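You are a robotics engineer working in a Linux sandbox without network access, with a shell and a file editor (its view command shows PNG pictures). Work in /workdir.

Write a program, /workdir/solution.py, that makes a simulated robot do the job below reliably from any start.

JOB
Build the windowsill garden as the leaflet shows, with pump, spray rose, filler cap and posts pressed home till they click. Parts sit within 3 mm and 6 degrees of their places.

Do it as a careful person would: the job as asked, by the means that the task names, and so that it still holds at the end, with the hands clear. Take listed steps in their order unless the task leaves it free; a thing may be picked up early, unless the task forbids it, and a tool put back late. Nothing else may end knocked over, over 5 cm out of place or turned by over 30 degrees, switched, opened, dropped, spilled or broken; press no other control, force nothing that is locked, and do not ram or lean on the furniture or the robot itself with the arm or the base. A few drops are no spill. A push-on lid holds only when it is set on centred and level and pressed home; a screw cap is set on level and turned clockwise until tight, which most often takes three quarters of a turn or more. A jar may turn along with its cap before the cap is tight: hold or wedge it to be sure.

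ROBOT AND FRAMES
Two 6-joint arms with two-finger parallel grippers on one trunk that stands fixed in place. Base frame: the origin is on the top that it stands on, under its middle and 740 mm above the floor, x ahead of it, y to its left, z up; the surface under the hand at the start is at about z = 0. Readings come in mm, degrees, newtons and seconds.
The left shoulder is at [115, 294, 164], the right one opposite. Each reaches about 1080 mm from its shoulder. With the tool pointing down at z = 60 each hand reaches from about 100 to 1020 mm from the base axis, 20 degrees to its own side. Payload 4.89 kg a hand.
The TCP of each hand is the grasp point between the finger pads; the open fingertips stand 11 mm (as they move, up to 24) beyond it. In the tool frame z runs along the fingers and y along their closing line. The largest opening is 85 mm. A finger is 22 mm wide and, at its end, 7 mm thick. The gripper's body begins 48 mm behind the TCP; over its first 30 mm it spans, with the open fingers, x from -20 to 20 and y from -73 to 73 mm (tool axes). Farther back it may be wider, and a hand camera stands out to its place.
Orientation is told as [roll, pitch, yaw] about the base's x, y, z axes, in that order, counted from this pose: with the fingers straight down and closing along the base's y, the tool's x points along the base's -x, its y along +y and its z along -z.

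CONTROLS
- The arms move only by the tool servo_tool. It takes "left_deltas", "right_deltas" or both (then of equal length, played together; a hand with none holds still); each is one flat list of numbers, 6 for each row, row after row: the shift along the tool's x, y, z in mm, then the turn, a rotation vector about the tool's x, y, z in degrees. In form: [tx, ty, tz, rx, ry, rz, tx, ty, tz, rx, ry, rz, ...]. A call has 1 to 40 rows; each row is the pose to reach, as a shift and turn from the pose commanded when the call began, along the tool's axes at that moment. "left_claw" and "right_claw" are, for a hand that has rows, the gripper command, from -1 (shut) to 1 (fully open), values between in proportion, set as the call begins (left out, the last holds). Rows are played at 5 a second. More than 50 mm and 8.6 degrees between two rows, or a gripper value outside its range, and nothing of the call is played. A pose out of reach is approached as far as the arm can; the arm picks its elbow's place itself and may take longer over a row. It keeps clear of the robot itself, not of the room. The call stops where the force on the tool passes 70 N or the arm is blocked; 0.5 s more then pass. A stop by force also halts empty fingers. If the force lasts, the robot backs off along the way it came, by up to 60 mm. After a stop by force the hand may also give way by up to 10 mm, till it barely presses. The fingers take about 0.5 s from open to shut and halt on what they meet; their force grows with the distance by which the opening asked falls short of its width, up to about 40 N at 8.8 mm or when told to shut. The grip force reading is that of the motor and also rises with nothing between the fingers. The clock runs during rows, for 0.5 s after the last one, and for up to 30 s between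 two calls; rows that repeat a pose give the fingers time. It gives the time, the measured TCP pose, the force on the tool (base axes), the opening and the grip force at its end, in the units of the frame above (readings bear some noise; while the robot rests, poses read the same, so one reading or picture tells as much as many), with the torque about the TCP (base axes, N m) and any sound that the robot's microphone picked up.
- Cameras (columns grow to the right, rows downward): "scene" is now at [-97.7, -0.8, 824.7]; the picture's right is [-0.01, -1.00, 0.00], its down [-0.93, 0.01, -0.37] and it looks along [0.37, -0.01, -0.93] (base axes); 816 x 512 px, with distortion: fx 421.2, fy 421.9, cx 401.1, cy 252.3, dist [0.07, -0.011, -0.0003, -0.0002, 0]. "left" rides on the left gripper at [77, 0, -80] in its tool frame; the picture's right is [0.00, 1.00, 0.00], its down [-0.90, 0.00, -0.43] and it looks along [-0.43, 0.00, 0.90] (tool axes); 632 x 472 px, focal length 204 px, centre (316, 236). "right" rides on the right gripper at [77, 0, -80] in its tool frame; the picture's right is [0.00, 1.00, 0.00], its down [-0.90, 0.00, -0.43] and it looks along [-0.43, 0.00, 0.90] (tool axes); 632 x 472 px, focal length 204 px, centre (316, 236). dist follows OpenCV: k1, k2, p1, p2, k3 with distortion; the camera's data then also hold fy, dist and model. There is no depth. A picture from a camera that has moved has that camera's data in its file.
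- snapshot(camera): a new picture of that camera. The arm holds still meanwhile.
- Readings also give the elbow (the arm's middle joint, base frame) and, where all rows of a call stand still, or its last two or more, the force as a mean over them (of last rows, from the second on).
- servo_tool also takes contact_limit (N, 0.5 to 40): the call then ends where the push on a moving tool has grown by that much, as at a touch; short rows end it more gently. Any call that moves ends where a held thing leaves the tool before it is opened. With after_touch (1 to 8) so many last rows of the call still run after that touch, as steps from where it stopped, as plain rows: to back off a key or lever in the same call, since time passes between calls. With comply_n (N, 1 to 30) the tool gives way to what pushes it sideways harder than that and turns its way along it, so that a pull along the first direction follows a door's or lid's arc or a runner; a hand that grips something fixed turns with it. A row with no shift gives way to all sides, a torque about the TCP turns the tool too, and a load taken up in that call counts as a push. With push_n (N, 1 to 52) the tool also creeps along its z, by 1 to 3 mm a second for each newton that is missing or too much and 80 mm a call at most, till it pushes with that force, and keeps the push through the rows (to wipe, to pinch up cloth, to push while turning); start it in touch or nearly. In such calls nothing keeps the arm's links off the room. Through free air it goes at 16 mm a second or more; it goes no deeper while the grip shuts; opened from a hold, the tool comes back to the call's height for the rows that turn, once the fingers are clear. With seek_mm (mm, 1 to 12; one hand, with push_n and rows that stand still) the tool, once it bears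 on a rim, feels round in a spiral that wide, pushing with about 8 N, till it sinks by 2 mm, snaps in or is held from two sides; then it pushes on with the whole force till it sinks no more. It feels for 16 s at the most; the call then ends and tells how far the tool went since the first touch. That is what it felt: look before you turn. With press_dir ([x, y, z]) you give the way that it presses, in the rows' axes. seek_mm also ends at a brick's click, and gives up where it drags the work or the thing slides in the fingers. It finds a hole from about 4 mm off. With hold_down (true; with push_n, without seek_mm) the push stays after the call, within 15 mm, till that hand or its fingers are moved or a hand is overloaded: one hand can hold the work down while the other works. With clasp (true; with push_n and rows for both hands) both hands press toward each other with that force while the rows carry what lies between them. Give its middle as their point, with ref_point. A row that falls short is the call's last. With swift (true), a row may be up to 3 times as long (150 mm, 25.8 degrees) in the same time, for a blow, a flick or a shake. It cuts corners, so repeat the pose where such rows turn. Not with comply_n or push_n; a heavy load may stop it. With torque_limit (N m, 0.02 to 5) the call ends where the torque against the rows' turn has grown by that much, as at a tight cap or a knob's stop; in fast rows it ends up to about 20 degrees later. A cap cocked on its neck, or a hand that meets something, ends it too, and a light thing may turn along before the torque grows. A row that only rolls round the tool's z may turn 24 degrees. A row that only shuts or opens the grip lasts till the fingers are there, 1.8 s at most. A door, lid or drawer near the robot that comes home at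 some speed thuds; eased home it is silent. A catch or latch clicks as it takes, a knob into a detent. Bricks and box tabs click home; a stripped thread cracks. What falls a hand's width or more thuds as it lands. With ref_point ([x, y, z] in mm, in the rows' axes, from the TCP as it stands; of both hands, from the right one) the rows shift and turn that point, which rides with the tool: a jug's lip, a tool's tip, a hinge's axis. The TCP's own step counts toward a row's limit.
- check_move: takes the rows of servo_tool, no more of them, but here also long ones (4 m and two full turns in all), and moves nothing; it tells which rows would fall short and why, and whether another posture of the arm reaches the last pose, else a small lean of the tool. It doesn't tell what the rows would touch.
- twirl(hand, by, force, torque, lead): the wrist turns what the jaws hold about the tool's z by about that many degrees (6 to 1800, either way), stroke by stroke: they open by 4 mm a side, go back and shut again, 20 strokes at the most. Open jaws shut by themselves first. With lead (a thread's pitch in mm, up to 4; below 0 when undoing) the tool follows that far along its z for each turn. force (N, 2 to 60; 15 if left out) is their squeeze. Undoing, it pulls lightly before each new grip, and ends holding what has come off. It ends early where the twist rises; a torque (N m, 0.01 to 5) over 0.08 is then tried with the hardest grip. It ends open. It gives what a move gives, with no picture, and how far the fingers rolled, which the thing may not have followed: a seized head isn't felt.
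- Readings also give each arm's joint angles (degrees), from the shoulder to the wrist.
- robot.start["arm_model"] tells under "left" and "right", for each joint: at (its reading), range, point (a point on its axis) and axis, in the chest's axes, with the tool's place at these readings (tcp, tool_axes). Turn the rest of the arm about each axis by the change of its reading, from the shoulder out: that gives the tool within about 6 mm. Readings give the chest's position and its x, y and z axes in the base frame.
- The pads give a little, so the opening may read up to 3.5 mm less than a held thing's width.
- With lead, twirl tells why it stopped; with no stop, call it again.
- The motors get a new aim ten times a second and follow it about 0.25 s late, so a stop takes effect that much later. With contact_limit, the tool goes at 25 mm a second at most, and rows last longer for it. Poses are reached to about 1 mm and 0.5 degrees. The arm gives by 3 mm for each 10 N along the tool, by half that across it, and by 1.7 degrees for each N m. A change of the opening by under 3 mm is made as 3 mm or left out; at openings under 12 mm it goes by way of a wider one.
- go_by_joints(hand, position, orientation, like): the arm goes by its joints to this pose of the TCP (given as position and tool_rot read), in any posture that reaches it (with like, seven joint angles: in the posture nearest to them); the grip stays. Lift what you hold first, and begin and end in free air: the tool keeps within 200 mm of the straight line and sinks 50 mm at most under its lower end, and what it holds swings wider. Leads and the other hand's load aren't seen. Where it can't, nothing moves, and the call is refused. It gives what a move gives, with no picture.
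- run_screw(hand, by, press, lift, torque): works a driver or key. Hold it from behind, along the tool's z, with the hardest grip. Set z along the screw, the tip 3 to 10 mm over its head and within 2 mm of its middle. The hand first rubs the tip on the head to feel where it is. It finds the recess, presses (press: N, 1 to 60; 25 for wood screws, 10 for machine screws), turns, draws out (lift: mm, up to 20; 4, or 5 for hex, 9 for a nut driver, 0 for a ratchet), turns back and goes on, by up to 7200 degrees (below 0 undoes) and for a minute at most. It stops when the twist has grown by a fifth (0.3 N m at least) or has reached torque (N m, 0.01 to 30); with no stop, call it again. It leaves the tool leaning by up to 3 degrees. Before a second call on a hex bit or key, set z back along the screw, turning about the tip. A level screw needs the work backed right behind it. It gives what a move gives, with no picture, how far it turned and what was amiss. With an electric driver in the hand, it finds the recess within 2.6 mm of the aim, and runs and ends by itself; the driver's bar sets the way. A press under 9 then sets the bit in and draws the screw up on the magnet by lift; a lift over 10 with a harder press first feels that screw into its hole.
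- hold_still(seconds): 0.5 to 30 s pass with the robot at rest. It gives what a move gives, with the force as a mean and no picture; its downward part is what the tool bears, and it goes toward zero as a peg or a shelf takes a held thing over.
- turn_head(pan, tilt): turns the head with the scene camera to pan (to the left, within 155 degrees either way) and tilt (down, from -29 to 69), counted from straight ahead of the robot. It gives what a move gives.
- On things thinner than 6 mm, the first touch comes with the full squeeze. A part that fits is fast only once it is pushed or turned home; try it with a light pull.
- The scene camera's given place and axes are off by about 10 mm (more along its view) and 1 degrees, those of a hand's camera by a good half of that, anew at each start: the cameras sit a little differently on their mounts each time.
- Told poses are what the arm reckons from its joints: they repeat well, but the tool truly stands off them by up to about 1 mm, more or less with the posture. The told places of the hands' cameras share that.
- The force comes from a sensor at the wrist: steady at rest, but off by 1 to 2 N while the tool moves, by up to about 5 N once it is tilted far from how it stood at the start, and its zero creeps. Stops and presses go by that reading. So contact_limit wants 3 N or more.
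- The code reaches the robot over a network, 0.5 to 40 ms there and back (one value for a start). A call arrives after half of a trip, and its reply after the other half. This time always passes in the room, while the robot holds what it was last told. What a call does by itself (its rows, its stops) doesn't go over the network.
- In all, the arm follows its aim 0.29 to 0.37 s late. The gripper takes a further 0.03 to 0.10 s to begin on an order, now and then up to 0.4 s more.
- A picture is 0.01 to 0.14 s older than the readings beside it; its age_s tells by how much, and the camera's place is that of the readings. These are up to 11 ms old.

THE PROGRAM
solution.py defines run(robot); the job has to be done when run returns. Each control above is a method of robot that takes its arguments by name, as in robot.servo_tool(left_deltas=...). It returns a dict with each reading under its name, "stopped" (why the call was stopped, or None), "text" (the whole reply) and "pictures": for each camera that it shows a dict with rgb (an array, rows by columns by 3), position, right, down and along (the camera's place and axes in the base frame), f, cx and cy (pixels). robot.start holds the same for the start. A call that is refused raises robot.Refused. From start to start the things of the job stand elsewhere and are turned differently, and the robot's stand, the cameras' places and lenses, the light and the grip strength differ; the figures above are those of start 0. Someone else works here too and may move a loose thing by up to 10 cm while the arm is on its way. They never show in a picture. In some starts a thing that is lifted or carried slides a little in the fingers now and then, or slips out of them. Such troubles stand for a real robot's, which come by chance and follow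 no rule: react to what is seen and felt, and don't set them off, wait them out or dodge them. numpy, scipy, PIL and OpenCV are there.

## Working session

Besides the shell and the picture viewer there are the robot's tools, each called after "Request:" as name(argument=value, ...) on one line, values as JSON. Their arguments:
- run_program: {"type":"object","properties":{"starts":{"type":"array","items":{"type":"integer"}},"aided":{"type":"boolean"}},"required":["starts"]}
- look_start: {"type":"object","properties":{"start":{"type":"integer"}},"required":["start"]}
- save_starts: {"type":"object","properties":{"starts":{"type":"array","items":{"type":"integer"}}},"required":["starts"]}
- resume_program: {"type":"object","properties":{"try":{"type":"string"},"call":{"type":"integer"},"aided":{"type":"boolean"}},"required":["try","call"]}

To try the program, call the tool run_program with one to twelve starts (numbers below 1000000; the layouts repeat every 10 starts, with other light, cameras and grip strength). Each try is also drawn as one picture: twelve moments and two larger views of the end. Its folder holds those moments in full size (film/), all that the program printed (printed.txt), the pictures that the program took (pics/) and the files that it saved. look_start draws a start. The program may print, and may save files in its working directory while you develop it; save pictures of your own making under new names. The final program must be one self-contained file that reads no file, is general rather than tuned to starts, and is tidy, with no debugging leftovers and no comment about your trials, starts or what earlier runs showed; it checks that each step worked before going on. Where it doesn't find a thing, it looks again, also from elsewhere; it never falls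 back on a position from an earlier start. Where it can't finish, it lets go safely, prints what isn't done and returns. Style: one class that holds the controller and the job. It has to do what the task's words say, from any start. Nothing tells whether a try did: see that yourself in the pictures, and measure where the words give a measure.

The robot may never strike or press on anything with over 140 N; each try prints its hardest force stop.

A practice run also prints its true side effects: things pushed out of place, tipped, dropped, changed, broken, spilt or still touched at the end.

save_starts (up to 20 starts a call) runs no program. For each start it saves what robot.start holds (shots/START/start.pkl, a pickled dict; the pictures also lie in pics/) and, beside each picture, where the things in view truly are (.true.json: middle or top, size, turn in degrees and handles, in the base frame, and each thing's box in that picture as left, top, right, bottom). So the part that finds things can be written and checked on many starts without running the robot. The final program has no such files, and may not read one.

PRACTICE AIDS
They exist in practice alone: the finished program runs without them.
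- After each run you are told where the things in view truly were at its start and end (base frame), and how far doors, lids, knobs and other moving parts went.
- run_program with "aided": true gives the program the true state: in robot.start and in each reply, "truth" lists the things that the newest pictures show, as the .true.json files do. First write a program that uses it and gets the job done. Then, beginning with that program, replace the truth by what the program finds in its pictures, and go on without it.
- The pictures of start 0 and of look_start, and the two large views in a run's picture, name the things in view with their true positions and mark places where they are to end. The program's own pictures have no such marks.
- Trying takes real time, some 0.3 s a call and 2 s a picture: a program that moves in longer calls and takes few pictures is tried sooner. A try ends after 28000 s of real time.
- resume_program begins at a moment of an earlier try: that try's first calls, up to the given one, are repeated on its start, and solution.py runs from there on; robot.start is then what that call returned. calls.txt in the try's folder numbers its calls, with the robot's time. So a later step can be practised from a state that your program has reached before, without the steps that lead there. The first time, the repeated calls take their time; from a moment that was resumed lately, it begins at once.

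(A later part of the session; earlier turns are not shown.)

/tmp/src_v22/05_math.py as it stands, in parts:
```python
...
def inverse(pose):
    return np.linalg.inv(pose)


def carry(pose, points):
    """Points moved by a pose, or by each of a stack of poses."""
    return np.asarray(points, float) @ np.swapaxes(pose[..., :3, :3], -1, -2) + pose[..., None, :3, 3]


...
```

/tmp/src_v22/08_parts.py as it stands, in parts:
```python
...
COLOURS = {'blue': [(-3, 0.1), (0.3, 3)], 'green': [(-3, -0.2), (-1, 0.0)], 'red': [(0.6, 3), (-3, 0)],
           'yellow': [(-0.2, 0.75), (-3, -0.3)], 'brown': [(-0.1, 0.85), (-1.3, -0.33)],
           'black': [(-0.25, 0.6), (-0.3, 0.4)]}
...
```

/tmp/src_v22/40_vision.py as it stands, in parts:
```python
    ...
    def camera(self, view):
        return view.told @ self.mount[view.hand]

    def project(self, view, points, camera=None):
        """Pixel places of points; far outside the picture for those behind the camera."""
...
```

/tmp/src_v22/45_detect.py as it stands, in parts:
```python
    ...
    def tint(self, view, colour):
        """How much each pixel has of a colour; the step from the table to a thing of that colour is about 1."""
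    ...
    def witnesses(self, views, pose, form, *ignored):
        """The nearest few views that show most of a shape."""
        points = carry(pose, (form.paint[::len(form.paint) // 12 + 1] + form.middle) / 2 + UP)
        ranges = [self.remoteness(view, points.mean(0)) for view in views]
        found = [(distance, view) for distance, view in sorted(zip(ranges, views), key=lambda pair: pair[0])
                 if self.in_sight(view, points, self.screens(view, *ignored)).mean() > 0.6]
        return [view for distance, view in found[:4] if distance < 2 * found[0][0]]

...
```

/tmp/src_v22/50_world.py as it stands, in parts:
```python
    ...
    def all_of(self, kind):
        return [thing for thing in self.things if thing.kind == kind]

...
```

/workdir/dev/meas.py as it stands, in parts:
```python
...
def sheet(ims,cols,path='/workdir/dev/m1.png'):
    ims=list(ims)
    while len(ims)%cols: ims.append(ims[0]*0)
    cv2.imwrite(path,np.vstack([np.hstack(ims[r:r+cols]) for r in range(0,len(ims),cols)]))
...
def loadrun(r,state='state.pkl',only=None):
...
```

```bash
cd /workdir; cat dev/meas.py; cat dev/t30.py; cat dev/t35.py; cat dev/ed.py; ls runs | tail -20
```

```text
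import sys; sys.path.insert(0,'/workdir/dev')
import garden as G, numpy as np, pickle, cv2
from garden import *
NS=SimpleNamespace
def views_from_log(path,start):
    st=pickle.load(open(f'/workdir/shots/{start}/start.pkl','rb')); g=GardenBuilder(NS(start=st)); V=[]
    for l in pickle.load(open(path,'rb')):
        h=l['hand']; g.state=dict(st); g.state[h+'_position']=l['pos']; g.state[h+'_tool_rot']=l['rot']; g.state[h+'_joint angles']=l['q']
        V.append(g.make_view(h,l['pic']))
    return g,V
def draw(g,view,items,scale=3,pad=15,size=None,match=True):
    """crop around the items [(pose,form)] with the outline drawn"""
    ms=[g.match_edges(view,p,f,1.5) for p,f in items]; uv=np.concatenate([g.project(view,carry(p,m.edges[:,:3])) for (p,f),m in zip(items,ms)])
    if len(uv)==0: uv=np.array([[316.,236]])
    lo=np.maximum(uv.min(0)-pad,0).astype(int); hi=np.minimum(uv.max(0)+pad,[632,472]).astype(int)
    if size: scale=min(size[0]/(hi-lo)[0],size[1]/(hi-lo)[1])
    im=cv2.resize(view.rgb[lo[1]:hi[1],lo[0]:hi[0],::-1],None,fx=scale,fy=scale,interpolation=cv2.INTER_CUBIC); im=((im/255.)**0.75*255).astype(np.uint8)
    w=np.concatenate([m.weight*np.exp(-0.5*m.offset**2) for m in ms])
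    for a,b in zip(uv,w): cv2.circle(im,tuple((((a-lo+0.5)*scale-0.5)*8).astype(int)),10,(255,0,0) if b>0.5 else (0,0,255),-1,cv2.LINE_AA,3)
    im=im[::-1,::-1]
    if size:
        o=np.zeros((size[1],size[0],3),np.uint8); o[:im.shape[0],:im.shape[1]]=im[:size[1],:size[0]]; im=o
    return np.ascontiguousarray(im)
def sheet(ims,cols,path='/workdir/dev/m1.png'):
    ims=list(ims)
    while len(ims)%cols: ims.append(ims[0]*0)
    cv2.imwrite(path,np.vstack([np.hstack(ims[r:r+cols]) for r in range(0,len(ims),cols)]))
def joint(g,items,hands=(),reaches=(6,4,3,2,1.5,1.5),verbose=True):
    """items: dict(views, pose, make(dims)->form, dims, dsig, spread). Frees camera mounts of hands. dims are linearised numerically."""
    for reach in reaches:
        M=[]
        for it in items:
            d=np.array(it['dims'],float); f=it['make'](*d)
            for v in it['views']:
                m=g.match_edges(v,it['pose'],f,reach)
                if len(m.points)==0: continue
                eye=carry(inverse(it['pose']),[g.camera(v)[:3,3]])[0]
                def allpts(ff):
                    ff=NS(**vars(ff)); ff.blocks=np.array([drum(1,-900,-899)]); return g.outline(ff,eye)[:,:3]
                A=allpts(f); idx=norm(m.points[:,None]-A[None]).argmin(1); D=[]
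                for k in range(len(d)):
                    for eps in (1e-3,-1e-3):
                        e=d.copy(); e[k]+=eps; B=allpts(it['make'](*e))
                        if len(B)==len(A): break
                    D.append((B-A)[idx]/eps if len(B)==len(A) else 0*m.points)
                M.append((it,m,m.points.copy(),np.array(D).reshape(len(d),len(idx),3)))
        def unpack(x):
            k=0; mo={h:g.mount[h] for h in HANDS}; out={}
            for h in hands: mo[h]=g.mount[h]@twist(x[k:k+6]*[10,10,10,1,1,1]); k+=6
            for it in items:
                fr=shift(*it['pose'][:3,3]); n=len(it['dims'])
                out[id(it)]=(fr@twist(x[k:k+6]*it['spread'])@inverse(fr)@it['pose'],x[k+6:k+6+n]*it['dsig']); k+=6+n
            return mo,out
        def res(x):
            mo,out=unpack(x); r=[x]
            for it,m,P,D in M:
                pose,dd=out[id(it)]; m.points=P+np.tensordot(dd,D,1); r.append(g.misfit(m,pose,m.view.told@mo[m.view.hand],0.3*reach))
            return np.concatenate(r)
        x=least_squares(res,np.zeros(6*len(hands)+sum(6+len(it['dims']) for it in items)),max_nfev=15).x
        mo,out=unpack(x); g.mount=mo
        for it in items: it['pose'],dd=out[id(it)]; it['dims']=np.array(it['dims'])+dd
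    if verbose:
        for h in hands: print(h,untwist(g.mount[h]).round(2))
        for it in items: print(it['name'],it['pose'][:3,3].round(1),round(heading(it['pose']),2),np.round(it['dims'],2))
def load(path):
    d=pickle.load(open(path,'rb')); st=dict(d['state']); st['pictures']={}
    g=GardenBuilder(NS(start=st)); g.saved=d
    return g,d['views']
def truth(V):
    T={}
    for v in V:
        for t in (v.truth or []): T[(t['name'],round(t['centre'][0]/8),round(t['centre'][1]/8))]=t
    return list(T.values())
def ortho(g,V,frame,xr,yr,step,z=0,best=True):
    X,Y=np.meshgrid(np.arange(*xr,step),np.arange(*yr,step)[::-1]); P=carry(frame,np.c_[X.ravel(),Y.ravel(),np.full(X.size,z)]).reshape(X.shape+(3,))
    acc=np.zeros(X.shape+(3,)); W=np.zeros(X.shape)
    for v in V:
        px=g.project(v,P); ok=g.uncovered(v,px); d=P-g.camera(v)[:3,3]; w=ok*(300/norm(d))**8
        acc+=g.sample(v.rgb,px)*w[...,None]; W+=w
    return ((acc/np.maximum(W,1e-12)[...,None]/255)**0.8*255).astype(np.uint8)[:,:,::-1].copy()
import glob
def run_dir(r): return r if '/' in str(r) else sorted(glob.glob(f'/workdir/runs/{r}*'))[0]
def loadrun(r,state='state.pkl',only=None):
    import harness
    r=run_dir(r); V=[]; f=open(r+'/views.seq','rb'); P=sorted([p for p in glob.glob(r+'/pics/*.png') if '/000_' not in p],key=lambda p:int(p.split('/')[-1].split('_')[0]))
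    while True:
        try: d=pickle.load(f)
        except EOFError: break
        v=NS(**d)
        if only is None or only(v): v.rgb=cv2.imread(P[len(V)])[:,:,::-1].copy()
        V.append(v)
    d=pickle.load(open(r+'/'+state,'rb')); g=GardenBuilder(NS(start=d['state'])); harness.restore(g,d)
    return g,V
from meas import *
# usage: run kind view-indices -> crops round the believed (next view's) pose of the kind nearest the hand
run,kind=sys.argv[1:3]; idx=list(map(int,sys.argv[3:]))
g,V=loadrun(run,'state0.pkl',only=lambda v:v.index in idx); ims=[]
for k in idx:
    v=V[k]; w=V[min(k+1,len(V)-1)]; g.mount=v.mount
    p=min([p for n,p in w.things+v.things if n==kind],key=lambda p:norm(p[:2,3]-v.tool[:2,3]))
    im=draw(g,v,[(p,SHAPES[kind])],size=(330,330),pad=14); cv2.putText(im,str(k),(5,20),0,0.7,(0,255,255),2); ims.append(im)
    t=[t for t in v.truth or [] if kind in t['name'] and norm(np.array(t['centre'][:2])-p[:2,3])<60]
    print(k,carry(p,[SHAPES[kind].middle]).round(1),[(x['centre'],x['yaw'],x['tilt'],x['foot_top_z']) for x in t])
sheet(ims,min(4,len(ims)))
from meas import *
import time
g,V=loadrun('020_start39','state0.pkl',only=lambda v:v.index in(37,38,39))
p=g.all_of('pump')[0]; g.lose(p); g.views=[V[37],V[38],V[39]]; g.sought=[np.array([554,70,14.])]
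for f in (lambda:g.sightings(g.views,'pump',g.landing_places(),SHAPES['pump'].stances),lambda:g.leaning(g.views,'pump',g.sought[0]),lambda:g.in_seats(g.views,'pump'),lambda:g.sightings(g.views,'dome',g.landing_places(),SHAPES['dome'].stances[:2])):
    t=time.time(); r=f(); print([(round(s,2),k,carry(q,[SHAPES[k].middle]).round(),round(tilt_of(q))) for s,k,q in r],round(time.time()-t))
c=g.all_of('cap')[0]; g.lose(c); t=time.time(); r=g.leaning(g.views,'cap',g.sought[0]); print(c.pose[:3,3],[(round(s,2),k,carry(q,[SHAPES[k].middle]).round(),round(tilt_of(q))) for s,k,q in r],round(time.time()-t))
def sub(path,old,new):
    path='/workdir/src/'+path; s=open(path).read(); assert s.count(old)==1,(path,old,s.count(old)); open(path,'w').write(s.replace(old,new))
def method(path,name,new):
    """replace a whole method (with its decorator) by new text"""
    import re
    path='/workdir/src/'+path; s=open(path).read()
    m=re.search(r'(    @staticmethod\n)?    def '+name+r'\(.*?(?=\n\n    (def |@|# ---)|\n*\Z)',s,re.S); assert m,(path,name)
    open(path,'w').write(s[:m.start()]+new.strip('\n')+s[m.end():])
015_start21
015_start22
015_start24
015_start26
016_start0
017_start21
017_start24
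017_start26
017_start28
018_start28
019_start28
020_start31
020_start34
020_start38
020_start39
021_start42
021_start43
021_start45
021_start47
022_start50
```

```bash
cd /workdir/dev; export OMP_NUM_THREADS=1; cat > t36.py <<'EOF'
from meas import *
ims=[]
C=np.array([[-211,0,0],[211,0,0],[211,150.7,266],[-211,150.7,266]],float)
for r in ['020_start31','021_start42','021_start43','020_start34','021_start45','021_start47','020_start38','020_start39']:
    g,V=loadrun(r,'state0.pkl',only=lambda v:False); L=g.all_of('leaflet')[0]; best=(0,None)
    for v in V:
        uv=g.project(v,carry(L.pose,C))
        eye=carry(inverse(L.pose),[g.camera(v)[:3,3]])[0]
        if (uv>0).all() and (uv<[632,472]).all() and eye@[0,-266,150.7]>0:
            a=cv2.contourArea(np.float32(uv))
            if a>best[0]: best=(a,v.index)
    g,V=loadrun(r,'state0.pkl',only=lambda v:v.index==best[1]); v=V[best[1]]; uv=g.project(v,carry(L.pose,C)); print(r,best)
    H=cv2.getPerspectiveTransform(np.float32(uv),np.float32([[0,330],[455,330],[455,0],[0,0]]))
    ims.append(cv2.warpPerspective(v.rgb[:,:,::-1],H,(455,330),flags=cv2.INTER_CUBIC))
sheet(ims,3)
EOF
python3 t36.py
```

```text
020_start31 (14200.796431156807, 4)
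021_start42 (54852.61990410369, 308)
021_start43 (36526.74925335497, 19)
020_start34 (18703.890176782385, 0)
021_start45 (40535.84593989421, 68)
021_start47 (40385.42929462681, 20)
020_start38 (19648.27136078244, 4)
020_start39 (17344.851290543098, 4)
```

View /workdir/dev/m1.png

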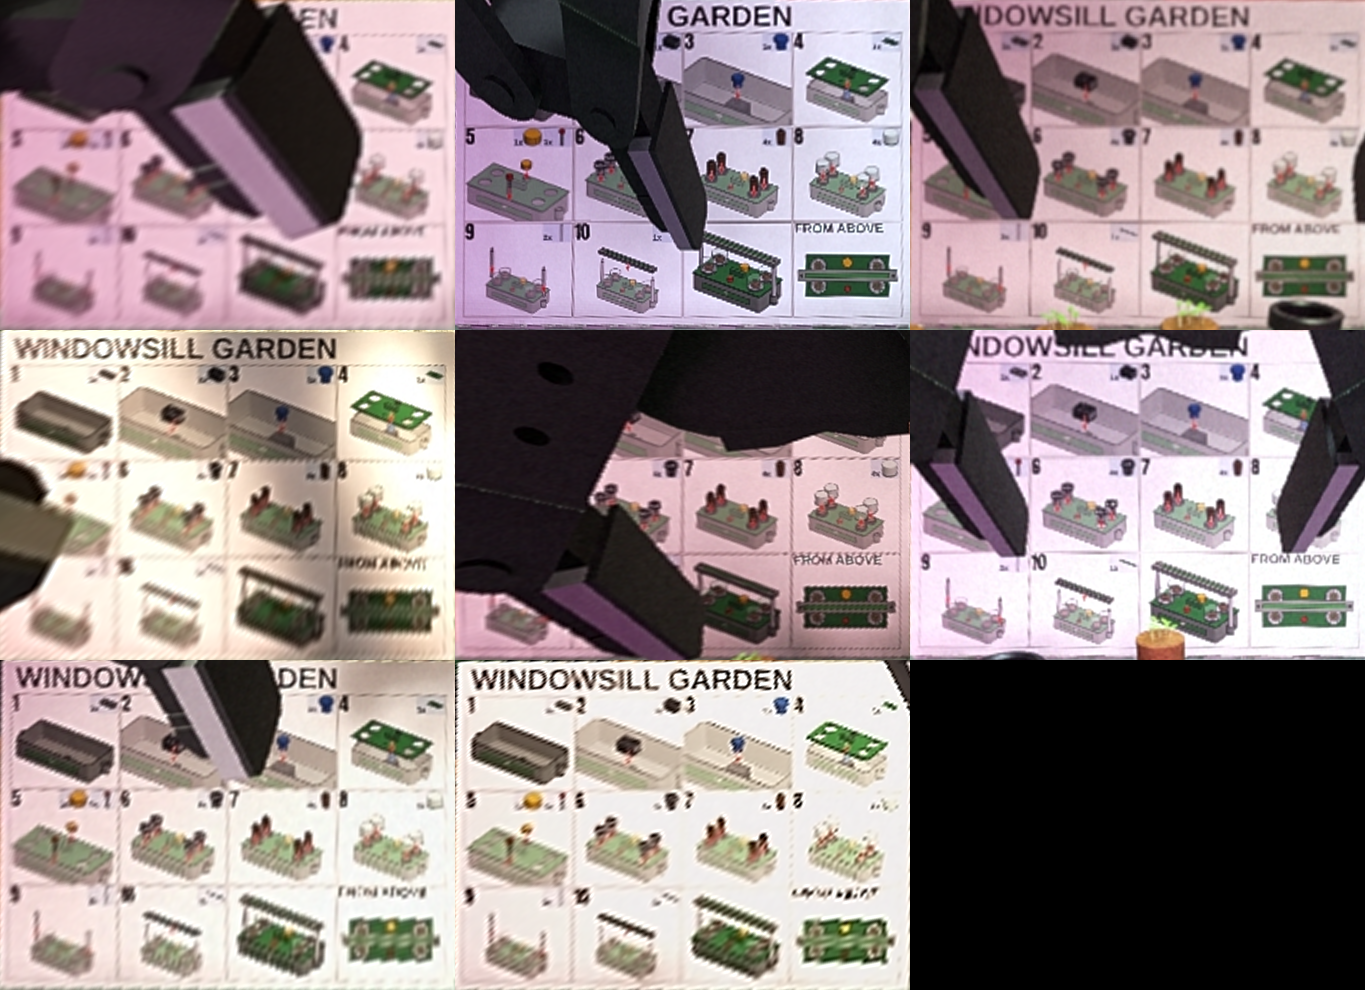

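```bash
cd /workdir/dev; export OMP_NUM_THREADS=1; cat t31.py; python3 t31.py 2>&1 | tail -30; cat brief.py; cat f.sh
```

```text
from meas import *
import re
for r in sys.argv[1:]:
    L=open(run_dir(r)+'/log.txt').read().split('\n')
    ev=[(int(re.match(r'\[(\d+)',l).group(1)),re.search(r'<(\w+)',l).group(1),l.split()[2]) for l in L if 'RAISED' in l and ' install' not in l and '<' in l]
    if not ev: continue
    g,V=loadrun(r,sorted(glob.glob(run_dir(r)+'/state*.pkl'))[0].split('/')[-1],only=lambda v:False)
    for call,kind,ph in ev:
        a=[v for v in V if v.call<=call][-1]; b=[v for v in V if v.call>call][:4]
        old=[t for v in V if v.call<=call for t in v.truth or [] if kind in t['name']]
        new={(tuple(t['centre']),t['tilt']) for v in b for t in v.truth or [] if kind in t['name'] and all(norm(np.subtract(t['centre'],o['centre']))>2 for o in old)}
        txt=open(run_dir(r)+'/replies.txt').read().split(f'# {call} ')[1]; pos=eval(re.search(a.hand+r'_position: (\[.*?\])',txt).group(1))
        T=inverse(g.tank.pose)
        print(r,call,kind,ph,'tcp',carry(T,[pos]).round(),'->',[(carry(T,[c])[0].round().tolist(),t) for c,t in new])
import re,sys,glob
for r in sys.argv[1:]:
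    p=r if '/' in r else sorted(glob.glob(f'/workdir/runs/{r}*'))[0]; out=[]; print('==',p.split('/')[-1])
    cur='survey'; F=sup=lastw=''
    for l in open(p+'/log.txt'):
        m=re.match(r'\[(\d+) t(\d+)\] +(\S+) ?(.*)',l)
        if not m: continue
        n,t,w,rest=m.groups(); res=rest.split('-> ')[-1].strip()
        if w=='play' and ' F [' in rest: F=round(float(rest.split(' F [')[1].split(']')[0].split()[2]))
        if w=='fit' and rest.split()[0] in cur.split(':')[0] and 'sup' in rest: sup=(sup if lastw=='fit' and sup else '') or rest.split('sup ')[1].strip()[1:]
        lastw=w
        if w=='STEP': print(cur); cur=f'[{n} t{t}] '+' '.join(rest.split()[:2])+':'
        elif w=='take': cur+=' take'+re.search(r'\[(left|right) c([\d.]+) (\w)',rest).expand(r'(\1 \2\3)').replace('left','L').replace('right','R')+('' if res=='True' else '='+res)
        elif w=='lower': cur+=' '+res[:4]
        elif w=='catches': cur+=' X'*(res=='True')
        elif w=='press': cur+=' press'+rest.split()[1]+f'({F})'
        elif w=='lid_on_top': cur+=' lid='+res[0]
        elif w=='leaning': cur+='~'
        elif w=='verify': cur+=f' ver{sup}'+'=F'*(res!='True')
        elif w=='play' and 'snap' in rest: cur+=' SNAP'
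        elif w=='play' and re.search('thud|crack|reach|blocked|left the|force on the tool passed',rest): cur+=' !'+re.search('thud|crack|reach|blocked|left the|passed',rest).group()
        elif w in('lose','recover','hunt','seek','seek_garden','put_back','find_large','find_workplace','mend','slide'): cur+=f' {w}'+(re.search(r'\w+',rest).group().join('()') if w in('lose','hunt','find_large') else '')+('' if res=='None' else '='+res[:1])
        elif w=='look_at': cur+='.' if res!='None' else '?'
        elif w in('insert','carry_to','preview') and res!='True': cur+=f' {w}={res}'
        elif w=='TRUTH': c=[float(x) for x in re.findall(r'-?[\d.]+',rest.split('[',1)[1])]; cur+=f' | {c[0]:.0f},{c[1]:.0f} z{c[3]:.0f}'+(f' tilt{c[5]}' if c[5] else '')
        elif w=='NOTE': cur+=' <'+rest.strip()+'>'
    print(cur)
f () 
{ 
    awk -v a=$2 -v b=$3 '{n=substr($1,2)+0} n>=a&&n<=b' $1/log.txt | sed -E 's/\[(left|right) c[0-9.]+ (seat|relay) w[0-9.]+ (held[^]]*\]) end[^]]*\]\]/\3/; s/ +/ /g; s/-?0\. /0 /g' | cut -c1-${4:-190}
}
```

```bash
cd /workdir/dev; export OMP_NUM_THREADS=1; R=$(cd ../runs; ls -d 01[3-9]* 020*); python3 t31.py $R 2>&1 | tail -30; cd ../runs; grep -c "left the tool" 01[3-9]*/replies.txt 02*/replies.txt; grep -h -B0 "left the" 021*/log.txt | cut -c1-100
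```

```text
014_start21 93 pump carry_to tcp [[  58. -451.  117.]] -> [([2.0, -413.0, 16.0], 90)]
Traceback (most recent call last):
  File "/workdir/dev/t31.py", line 12, in <module>
    txt=open(run_dir(r)+'/replies.txt').read().split(f'# {call} ')[1]; pos=eval(re.search(a.hand+r'_position: (\[.*?\])',txt).group(1))
        ~~~~~~~~~~~~~~~~~~~~~~~~~~~~~~~~~~~~~~~~~~~~~~~~~~~~~~~~~~^^^
IndexError: list index out of range
013_start0/replies.txt:0
013_start13/replies.txt:0
013_start5/replies.txt:0
014_start21/replies.txt:1
014_start22/replies.txt:0
014_start24/replies.txt:0
014_start26/replies.txt:1
015_start21/replies.txt:3
015_start22/replies.txt:0
015_start24/replies.txt:0
015_start26/replies.txt:0
016_start0/replies.txt:0
017_start21/replies.txt:0
017_start24/replies.txt:0
017_start26/replies.txt:0
017_start28/replies.txt:2
018_start28/replies.txt:0
019_start28/replies.txt:1
020_start31/replies.txt:0
020_start34/replies.txt:0
020_start38/replies.txt:0
020_start39/replies.txt:1
021_start42/replies.txt:3
021_start43/replies.txt:0
021_start45/replies.txt:0
021_start47/replies.txt:4
```

```bash
cd /workdir/runs; for r in 014_start21 014_start26 015_start21 017_start28 019_start28 020_start39 021_start42 021_start47; do echo "== $r"; for n in $(awk '/^# /{n=$2} /left the tool/{print n}' $r/replies.txt); do echo -n "$n: "; awk -v a=$n '{k=substr($1,2)+0} k>=a && /RAISED/ {print; exit}' $r/log.txt | cut -c1-70;  done; done; grep -A14 -m1 -B2 "left the tool" 021_start47/replies.txt | cut -c1-220
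```

```text
== 014_start21
93: [93 t254]     carry_to <pump [ 801.3 -207.5   14.8]> [right c22.1 rela
== 014_start26
176: [176 t511]     carry_to <pump [-391.6  131.6   15.8]> [left c18.7 rela
== 015_start21
201: [201 t397]     take <deck [ 470.8 -464.9    0.2]> [right c2.2 seat w12
493: [493 t959]           lower right [ 474.54 -467.44   44.34  133.04 -121
556: [556 t1073]     take <deck [ 476.  -468.1   -0.6]> [right c13.6 seat w
== 017_start28
370: [370 t666]     carry_to <basket [710.6 161.7  -0.2]> [left c4.6 seat w
497: [497 t1022]     take <basket [529.6 -17.8   0.3]> [right c7.0 seat w48
== 019_start28
18: [18 t1718]     take <bar [ -93.7 -118.8    0. ]> [right c10.1 seat w38
== 020_start39
155: [155 t366]     carry_to <pump [452.8 275.1  -0.9]> [left c3.4 seat w32
== 021_start42
130: [130 t363]     take <pump [312.8 479.6  16. ]> [left c33.9 relay w44 h
156: [156 t442]     take <pump [310.1 454.5  31.2]> [left c61.4 relay w44 h
1496: [1496 t3137]     carry_to <dome [451.  447.1  27.2]> [left c23.1 relay
== 021_start47
153: [153 t405]     carry_to <pump [747.4 184.3  15.7]> [left c19.4 relay w
405: [405 t893]     take <dipstick [859.9 169.4   6. ]> [left c19.5 relay w
434: [434 t953]     carry_to <basket [592.9  47.6   0.4]> [left c6.8 relay 
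990: [990 t2054]     take <pod [833.1 114.9  13.6]> [left c26.9 relay w33 h
chest axes: [[1.0, 0.0, 0.0], [0.0, 1.0, 0.0], [0.0, 0.0, 1.0]]
heard: thud
stopped in row 30 (left hand): the held thing left the tool; the commanded pose is now the measured one
# 154 servo_tool {'left_deltas': (4, [-32.68, 0.0733, -41.9792, -0.0, 0.0, -0.0])} 
 time: 406.0
left_position: [715.4, 122.3, 170.1]
left_tool_rot: [0.1, -37.8, -60.1]
left_ft_force: [-0.3, -0.9, -1.6]
left_ft_torque: [-0.04, -0.14, 0.09]
left_finger_gap: 34.1
left_gripper_force: 0.1
left_joint angles: [3.4, 24.9, 0.0, 100.6, 148.7, 59.2, -50.2]
left_elbow: [237.9, 401.9, 549.9]
right_position: [336.8, -400.2, 531.6]
right_tool_rot: [0.0, -0.1, 0.2]
right_ft_force: [0.6, 0.2, 0.3]
right_ft_torque: [-0.03, 0.07, -0.01]
```

```bash
cd /workdir; python3 dev/brief.py 021_start42 021_start47 | cut -c1-700
```

```text
== 021_start42
survey find_workplace=T find_large(holder)=<.......... <found bar [  -7. -181.   16.] tilt0 true[-7.0, -181.0, 8.0]t0> find_large(bar)=<....... hunt(rose)
[88 t259] 0 pump: take(L 21.7r) !thud <let fall at [-329. -382.  152.]> carry_to=RAISED lose(pump) recover... <found pump [308. 467.  15.] tilt90 true[305.0, 462.0, 16.0]t90> hunt(pump) seek take(L 33.9r)=RAISED lose(pump) recover...~ <found pump [304. 447.  21.] tilt137 true[301.0, 444.0, 17.0]t135> hunt(pump) seek take(L 61.4r)=RAISED lose(pump) recover... <found pump [339. 478.  14.] tilt0 true[339.0, 478.0, 20.0]t0> hunt(pump) seek take(L 4.7s) 6.61 6.44 6.42 6.67 6.50 6.00 5.98 5.87 5.95 4.10 6.10 6.16 6.01 5.63 5.84 5.77 insert=False -0.1 put_back... seek_garden take(L 5.3s) <slid [ 0.2  0.3 -3.2] 0.2> <slid [ 0.   0.1 -4. ] 0.2> 1.74 press28(30) 2.26 SNAP press52(36) | 0,-1 z6
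[357 t762] 1 rose: take(L 3.1s) !thud <let fall at [-203.  -25.  123.]> carry_to=RAISED lose(rose) recover...~ <found rose [473. 335.   9.] tilt180 true[473.0, 335.0, 13.0]t180> hunt(rose) seek take(L 7.3r) -0.5 take(L 8.0r) 0.26 take(L 8.5r) -0.3 <FAILED>
[456 t939] 2 deck: take(L 2.6s) <slid [-0.1  0.3 -2.7] 0.2> 0.59 ver.9 | 0,0 z61
[495 t1002] 3 cap: take(L 3.9s) !thud <let fall at [-60.  66. 130.]> carry_to=RAISED lose(cap) recover.... <found cap [473.  81.   9.] tilt0> hunt(cap) seek lose(cap) take(L 5.2s)=False... <found cap [473.  82.   9.] tilt0> hunt(cap) seek lose(cap) take(L 6.6s)=False... <found cap [473.  81.   9.] tilt0> hunt(cap) seek take(R 7.1s) 0.11 SNAP press28(18)
[599 t1197] 4 dipstick: take(L 6.1s) <let fall at [  0. -44. 176.]> carry_to=RAISED lose(dipstick) recover... <found dipstick [260. 105. 136.] tilt0 true[259.0, 105.0, 108.0]t0> hunt(dipstick) seek take(L 5.1s) 0.71 ver.88 | 0,-44 z18
[659 t1294] 5 basket: take(L 5.0s) 0.03 ver.79 | -98,-32 z39
[691 t1339] 6 basket: take(R 5.3s) -0.7 ver.75 | -99,32 z39
[724 t1389] 7 basket: take(R 7.9s) !thud <let fall at [-104. -208.  165.]> carry_to=RAISED lose(basket) recover... <found basket [277. 383.  22.] tilt75 true[275.0, 376.0, 21.0]t77> hunt(basket) seek take(R 8.8s) 0.33 ver.77 | 98,-33 z39
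[785 t1506] 8 basket: take(L 20.9r) !thud <let fall at [-170. -191.  140.]> carry_to=RAISED lose(basket) recover...~ <found basket [347. 308.  22.] tilt75 true[341.0, 313.0, 21.0]t77> hunt(basket) seek take(L 20.1r) 2.53 take(L 4.7s) 1.95 ver.79 | 98,32 z39
[869 t1670] 9 pod: take(L 4.4s) <let fall at [-193.  -19.  175.]> carry_to=RAISED lose(pod) recover... <found pod [530. 312.  15.] tilt86 true[529.0, 314.0, 15.0]t87> hunt(pod) seek take(L 4.5s) -0.4 ver.91 | -99,-32 z42
[928 t1765] 10 pod: take(L 4.5s) !thud <let fall at [-307. -216.  173.]> carry_to=RAISED lose(pod) recover... <found pod [312. 417.  15.] tilt86 true[310.0, 415.0, 16.0]t87> hunt(pod) seek take(L 4.6s) 1.17 ver.92 | -99,33 z42
[987 t1861] 11 pod: take(L 22.8r) -1.9 take(L 4.3s) 0.22 ver.92 | 98,-32 z42
[1043 t1955] 12 pod: take(R 24.2r) -2.2 take(L 5.1s) 1.15 ver.89 | 98,32 z42
[1101 t2052] 13 dome: take(L 3.3s) <let fall at [-98. -32. 170.]> carry_to=RAISED lose(dome) recover... <found dome [320. 153.  94.] tilt0 true[319.0, 153.0, 95.0]t0> hunt(dome) seek 0.68 press0(6) lid=T take(L 3.2s) 6.93 -1.4 ver.79 | -100,-32 z73
[1175 t2160] 14 dome: take(R 5.3s) <let fall at [-98.  33. 168.]> carry_to=RAISED lose(dome) recover..... <found dome [ 502. -173.   22.] tilt0 true[502.0, -173.0, 22.0]t180> hunt(dome) seek -3.6 press0(1) lid=F take(L 7.7s) -0.0 ver.8 | -98,34 z73
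[1250 t2296] 15 dome: lose(dome) take(R 7.6s)=False....~............ hunt(dome) seek take(L 38.3r) !thud <let fall at [-366. -284.  136.]> carry_to=RAISED lose(dome) recover.............. <found dome [442. 424.  28.] tilt90 true[443.0, 424.0, 28.0]t90>.. hunt(dome) seek take(L 20.2r) 0.39 put_back lose(dome) take(L 3.2s)=False...~............. hunt(dome) seek take(L 23.1r) carry_to=RAISED lose(dome) recover...... <found dome [424. 340.  28.] tilt90 true[423.0, 340.0, 28.0]t90>.......... hunt(dome) seek take(L 41.6r) -0.5................ hunt(dome) seek take(L 21.4r) 0.13................ hunt(dome) seek -0.5 press0(6) lid=T take(R 3.7s) 0.81 ver.65 | 97,-33 z73
[1751 t3865] 16 dome:....~..~........ <found dome [-122. -148.   22.] tilt0 true[-121.0, -148.0, 22.0]t0> hunt(dome) seek -0.5 press0(6) lid=T lose(dome) take(R 7.3s)=False....~......???... hunt(dome) seek...~ <found dome [-121. -147.   22.] tilt0 true[-121.0, -147.0, 22.0]t0> hunt(dome) seek -0.4 press0(6) lid=T lose(dome) take(R 8.6s)=False....~ <found dome [-121. -147.   22.] tilt0 true[-121.0, -147.0, 22.0]t0> hunt(dome) seek -0.6 press0(6) lid=T take(R 9.9s) -0.8 ver.58 | 98,33 z73
[1935 t4395] 17 post: take(R 2.3s) !thud <let fall at [-181.  140.  280.]> carry_to=RAISED lose(post) recover.......... find_large(post) seek take(R 2.3s) 0.09 SNAP press28(15)
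[2024 t4602] 18 post:...... <found post [778. 276.   7.] tilt90> find_large(post)=< seek <FAILED>
== 021_start47
survey find_workplace=T find_large(holder)=<.......... <found bar [122.  30.  16.] tilt0 true[122.0, 29.0, 8.0]t0> find_large(bar)=<....... hunt(rose)
[85 t223] 0 pump: take(L 28.3r) !thud <let fall at [-202. -253.  119.]> carry_to=RAISED lose(pump) recover... <found pump [717. 119.  15.] tilt90 true[723.0, 119.0, 16.0]t90> hunt(pump) seek take(L 27.8r) -0.5 take(L 19.4r) carry_to=RAISED lose(pump) recover... <found pump [722. 115.  14.] tilt0 true[721.0, 115.0, 20.0]t0> hunt(pump) seek take(L 3.0s) 0.95 SNAP press28(19) | -0,-1 z6
[198 t499] 1 rose: take(L 2.8s) <let fall at [  1.  -1. 118.]> carry_to=RAISED lose(rose) recover... <found rose [670. -96.  18.] tilt74 true[672.0, -97.0, 18.0]t75> hunt(rose) seek <FAILED>
[225 t540] 2 deck: take(R 3.1s) -0.0 ver.85 | 0,-0 z61
[265 t614] 3 cap: take(L 4.2s) <let fall at [ -1.  45. 135.]> carry_to=RAISED lose(cap) recover...... <found cap [ 556. -140.   84.] tilt0 true[556.0, -140.0, 84.0]t0> hunt(cap) seek take(L 4.8s) 0.78 SNAP press28(15) | -1,44 z74
[336 t742] 4 dipstick: take(R 6.7s) !thud <let fall at [384.  68. 189.]> carry_to=RAISED lose(dipstick) recover...~ <found dipstick [ 208. -180.   11.] tilt85 true[182.0, -184.0, 9.0]t85> hunt(dipstick) seek take(L 31.6r) 0.45 take(L 19.5r)=RAISED lose(dipstick) recover.... <found dipstick [949. 109.  11.] tilt85 true[933.0, 88.0, 9.0]t85> hunt(dipstick) seek take(L 6.8r) carry_to=RAISED lose(basket) recover take(L 9.5r) 0.12 take(L 34.5r) -0.5 take(L 19.0r) -1.9 take(L 4.6s) -0.4 ver.85 | -1,-44 z18
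[540 t1162] 5 basket:... <found basket [785. 107.  22.] tilt75 true[778.0, 107.0, 21.0]t77> hunt(basket) seek take(L 4.6s) !thud <let fall at [ -92. -158.  157.]> carry_to=RAISED lose(basket) recover... <found basket [585. 240.  15.] tilt180 true[585.0, 240.0, 23.0]t180> hunt(basket) seek take(L 4.8s) -0.5 ver.66 | -98,-34 z39
[608 t1307] 6 basket: take(R 17.7r) 0.03 take(R 4.7s) 0.05 ver.83 | -99,32 z39
[665 t1410] 7 basket: take(L 19.1r) <let fall at [-201. -200.  135.]> carry_to=RAISED lose(basket) recover... <found basket [900.  42.  22.] tilt75 true[894.0, 47.0, 21.0]t77> hunt(basket) seek take(L 27.8r) 0.26 take(L 18.2r) 0.55 take(L 4.6s) 0.20 ver.69 | 97,-33 z39
[773 t1626] 8 basket: take(L 6.9r) !thud <let fall at [-220. -199.  126.]> carry_to=RAISED lose(dome) recover <FAILED>
[791 t1658] 9 pod: take(L 4.2s) 0.15 ver.88 | -98,-33 z42
[823 t1724] 10 pod: take(R 5.0s) <let fall at [-98.  34. 171.]> carry_to=RAISED lose(pod) recover... <found pod [743. -98.  15.] tilt86 true[745.0, -95.0, 15.0]t87> hunt(pod) seek take(R 13.7r) 0.82 take(R 4.3s) 0.56 ver.92 | -99,32 z42
[908 t1876] 11 pod: take(R 18.4r) <let fall at [-276. -224.  149.]> carry_to=RAISED lose(pod) recover... <found pod [942.  60.  15.] tilt86 true[945.0, 60.0, 15.0]t87> hunt(pod) seek take(L 19.2r) 43.6 lose(pod) take(L 4.1s)=False...~.~ <found pod [857. 133.  15.] tilt86 true[858.0, 135.0, 15.0]t87> hunt(pod) seek take(L 26.9r)=RAISED lose(pod) recover... <found pod [854. 132.  15.] tilt86 true[856.0, 134.0, 15.0]t87> hunt(pod) seek take(L 26.5r) 42.3 lose(pod) take(R 19.7r)=False...~.~ <found pod [759. 117.  59.] tilt88 true[757.0, 116.0, 58.0]t87> hunt(pod) seek take(L 20.6r) 44.3 lose(pod) take(L 4.8s)=False....~.~.~.~......... hunt(pod) seek take(L 35.3r) -0.8.... <found pod [911. 139.  
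```

```bash
cd /workdir/dev; export OMP_NUM_THREADS=1; cat > t37.py <<'EOF'
from meas import *
ims=[]
for r in ['020_start31','021_start42','021_start43','020_start34','021_start45','021_start47','020_start38','020_start39']:
    g,V=loadrun(r,'state0.pkl',only=lambda v:v.index<30); p=g.all_of('post')[0]
    v=g.witnesses(V[:30],p.pose,p.form,p)[0]
    uv=g.project(v,carry(p.pose,[p.form.middle]))[0].astype(int); lo=np.clip(uv-80,0,[632-160,472-160])
    ims.append(cv2.resize(v.rgb[lo[1]:lo[1]+160,lo[0]:lo[0]+160,::-1],(320,320),interpolation=cv2.INTER_CUBIC))
sheet(ims,4)
EOF
python3 t37.py
```

```text
(no output)
```

View /workdir/dev/m1.png

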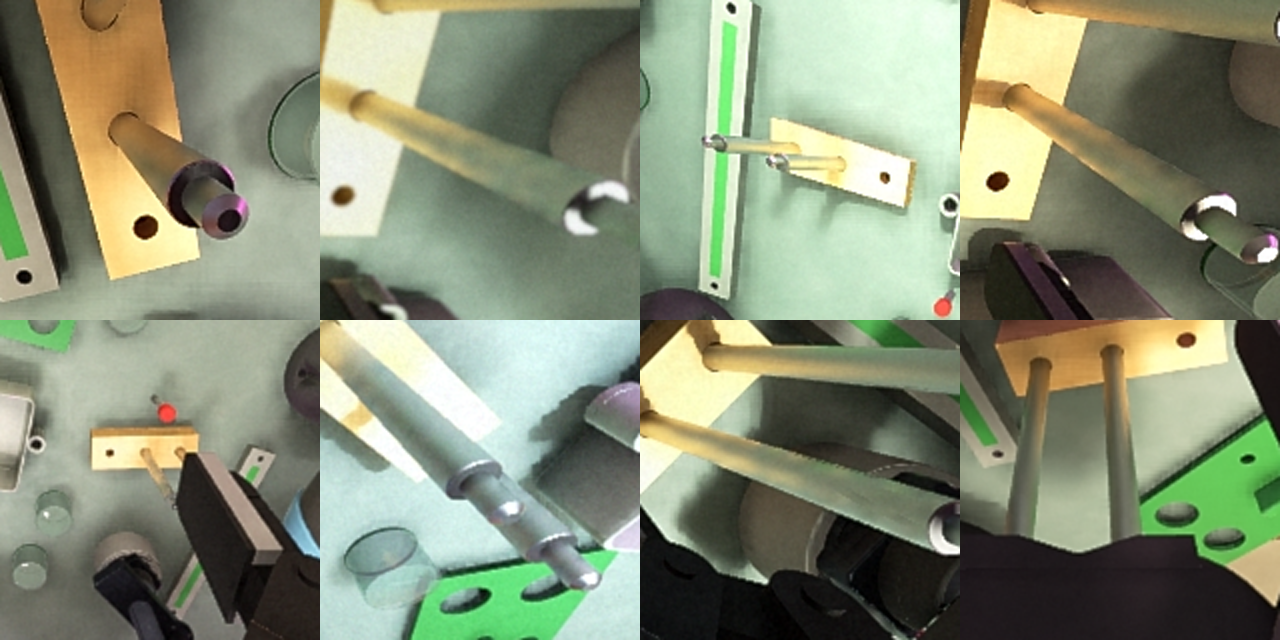

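```bash
cd /workdir/dev; export OMP_NUM_THREADS=1; cat > t38.py <<'EOF'
from meas import *
idx=(434,435,450,451)
g,V=loadrun('021_start42','state17.pkl',only=lambda v:v.index in idx)
ims=[V[k].rgb[:,:,::-1].copy() for k in idx]
for k in idx: print([ (t['name'],t['centre'],t['yaw'],t['tilt']) for t in V[k].truth if 'post' in t['name']], g.camera(V[k])[:3,3])
sheet(ims,2)
EOF
python3 t38.py
```

```text
[] [362.83939519  69.8236787  351.51908695]
[] [ 575.59551435 -108.47319536  353.42296758]
[] [371.90583915 133.87314571 352.33560246]
[] [ 512.63184994 -109.74143208  351.53716437]
```

View /workdir/dev/m1.png

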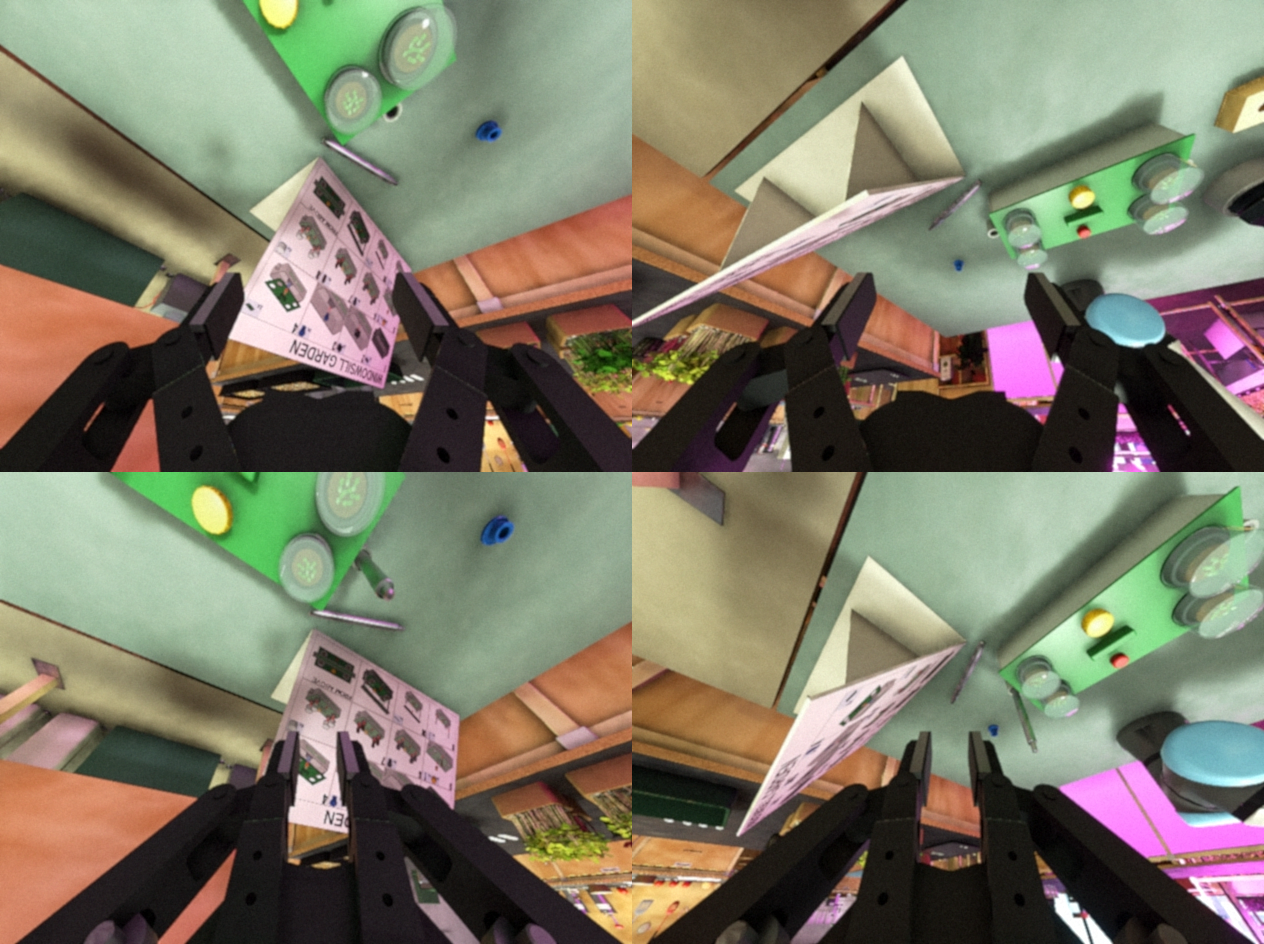

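```bash
cd /workdir/dev; export OMP_NUM_THREADS=1; cat > t38.py <<'EOF'
from meas import *
idx=(434,435,450,451)
g,V=loadrun('021_start42','state17.pkl',only=lambda v:v.index in idx)
for k in idx[:2]: print([ (t['name'],t['centre'],t['tilt']) for t in V[k].truth if not any(w in t['name'] for w in('dome','pod','basket'))])
print({t['name'] for v in V for t in v.truth})
COLOURS['metal']=[(0.1,3),(-0.1,3)]
ims=[cv2.cvtColor(np.uint8(255*g.tint(V[k],'metal').clip(0,1)),cv2.COLOR_GRAY2BGR) for k in idx]
sheet(ims,2)
EOF
python3 t38.py
```

```text
[('planting deck', [316.0, 71.0, 77.0], 0), ('dipstick', [289.0, 106.0, 53.0], 0), ('lamp bar', [-7.0, -181.0, 8.0], 0), ('spray rose', [473.0, 335.0, 13.0], 180)]
[('planting deck', [316.0, 71.0, 77.0], 0), ('dipstick', [289.0, 106.0, 53.0], 0), ('lamp bar', [-7.0, -181.0, 8.0], 0), ('spray rose', [473.0, 335.0, 13.0], 180)]
{'growing dome', 'cress pod', 'spray rose', 'planting deck', 'slotted basket', 'small pump', 'dipstick', 'lamp bar'}
```

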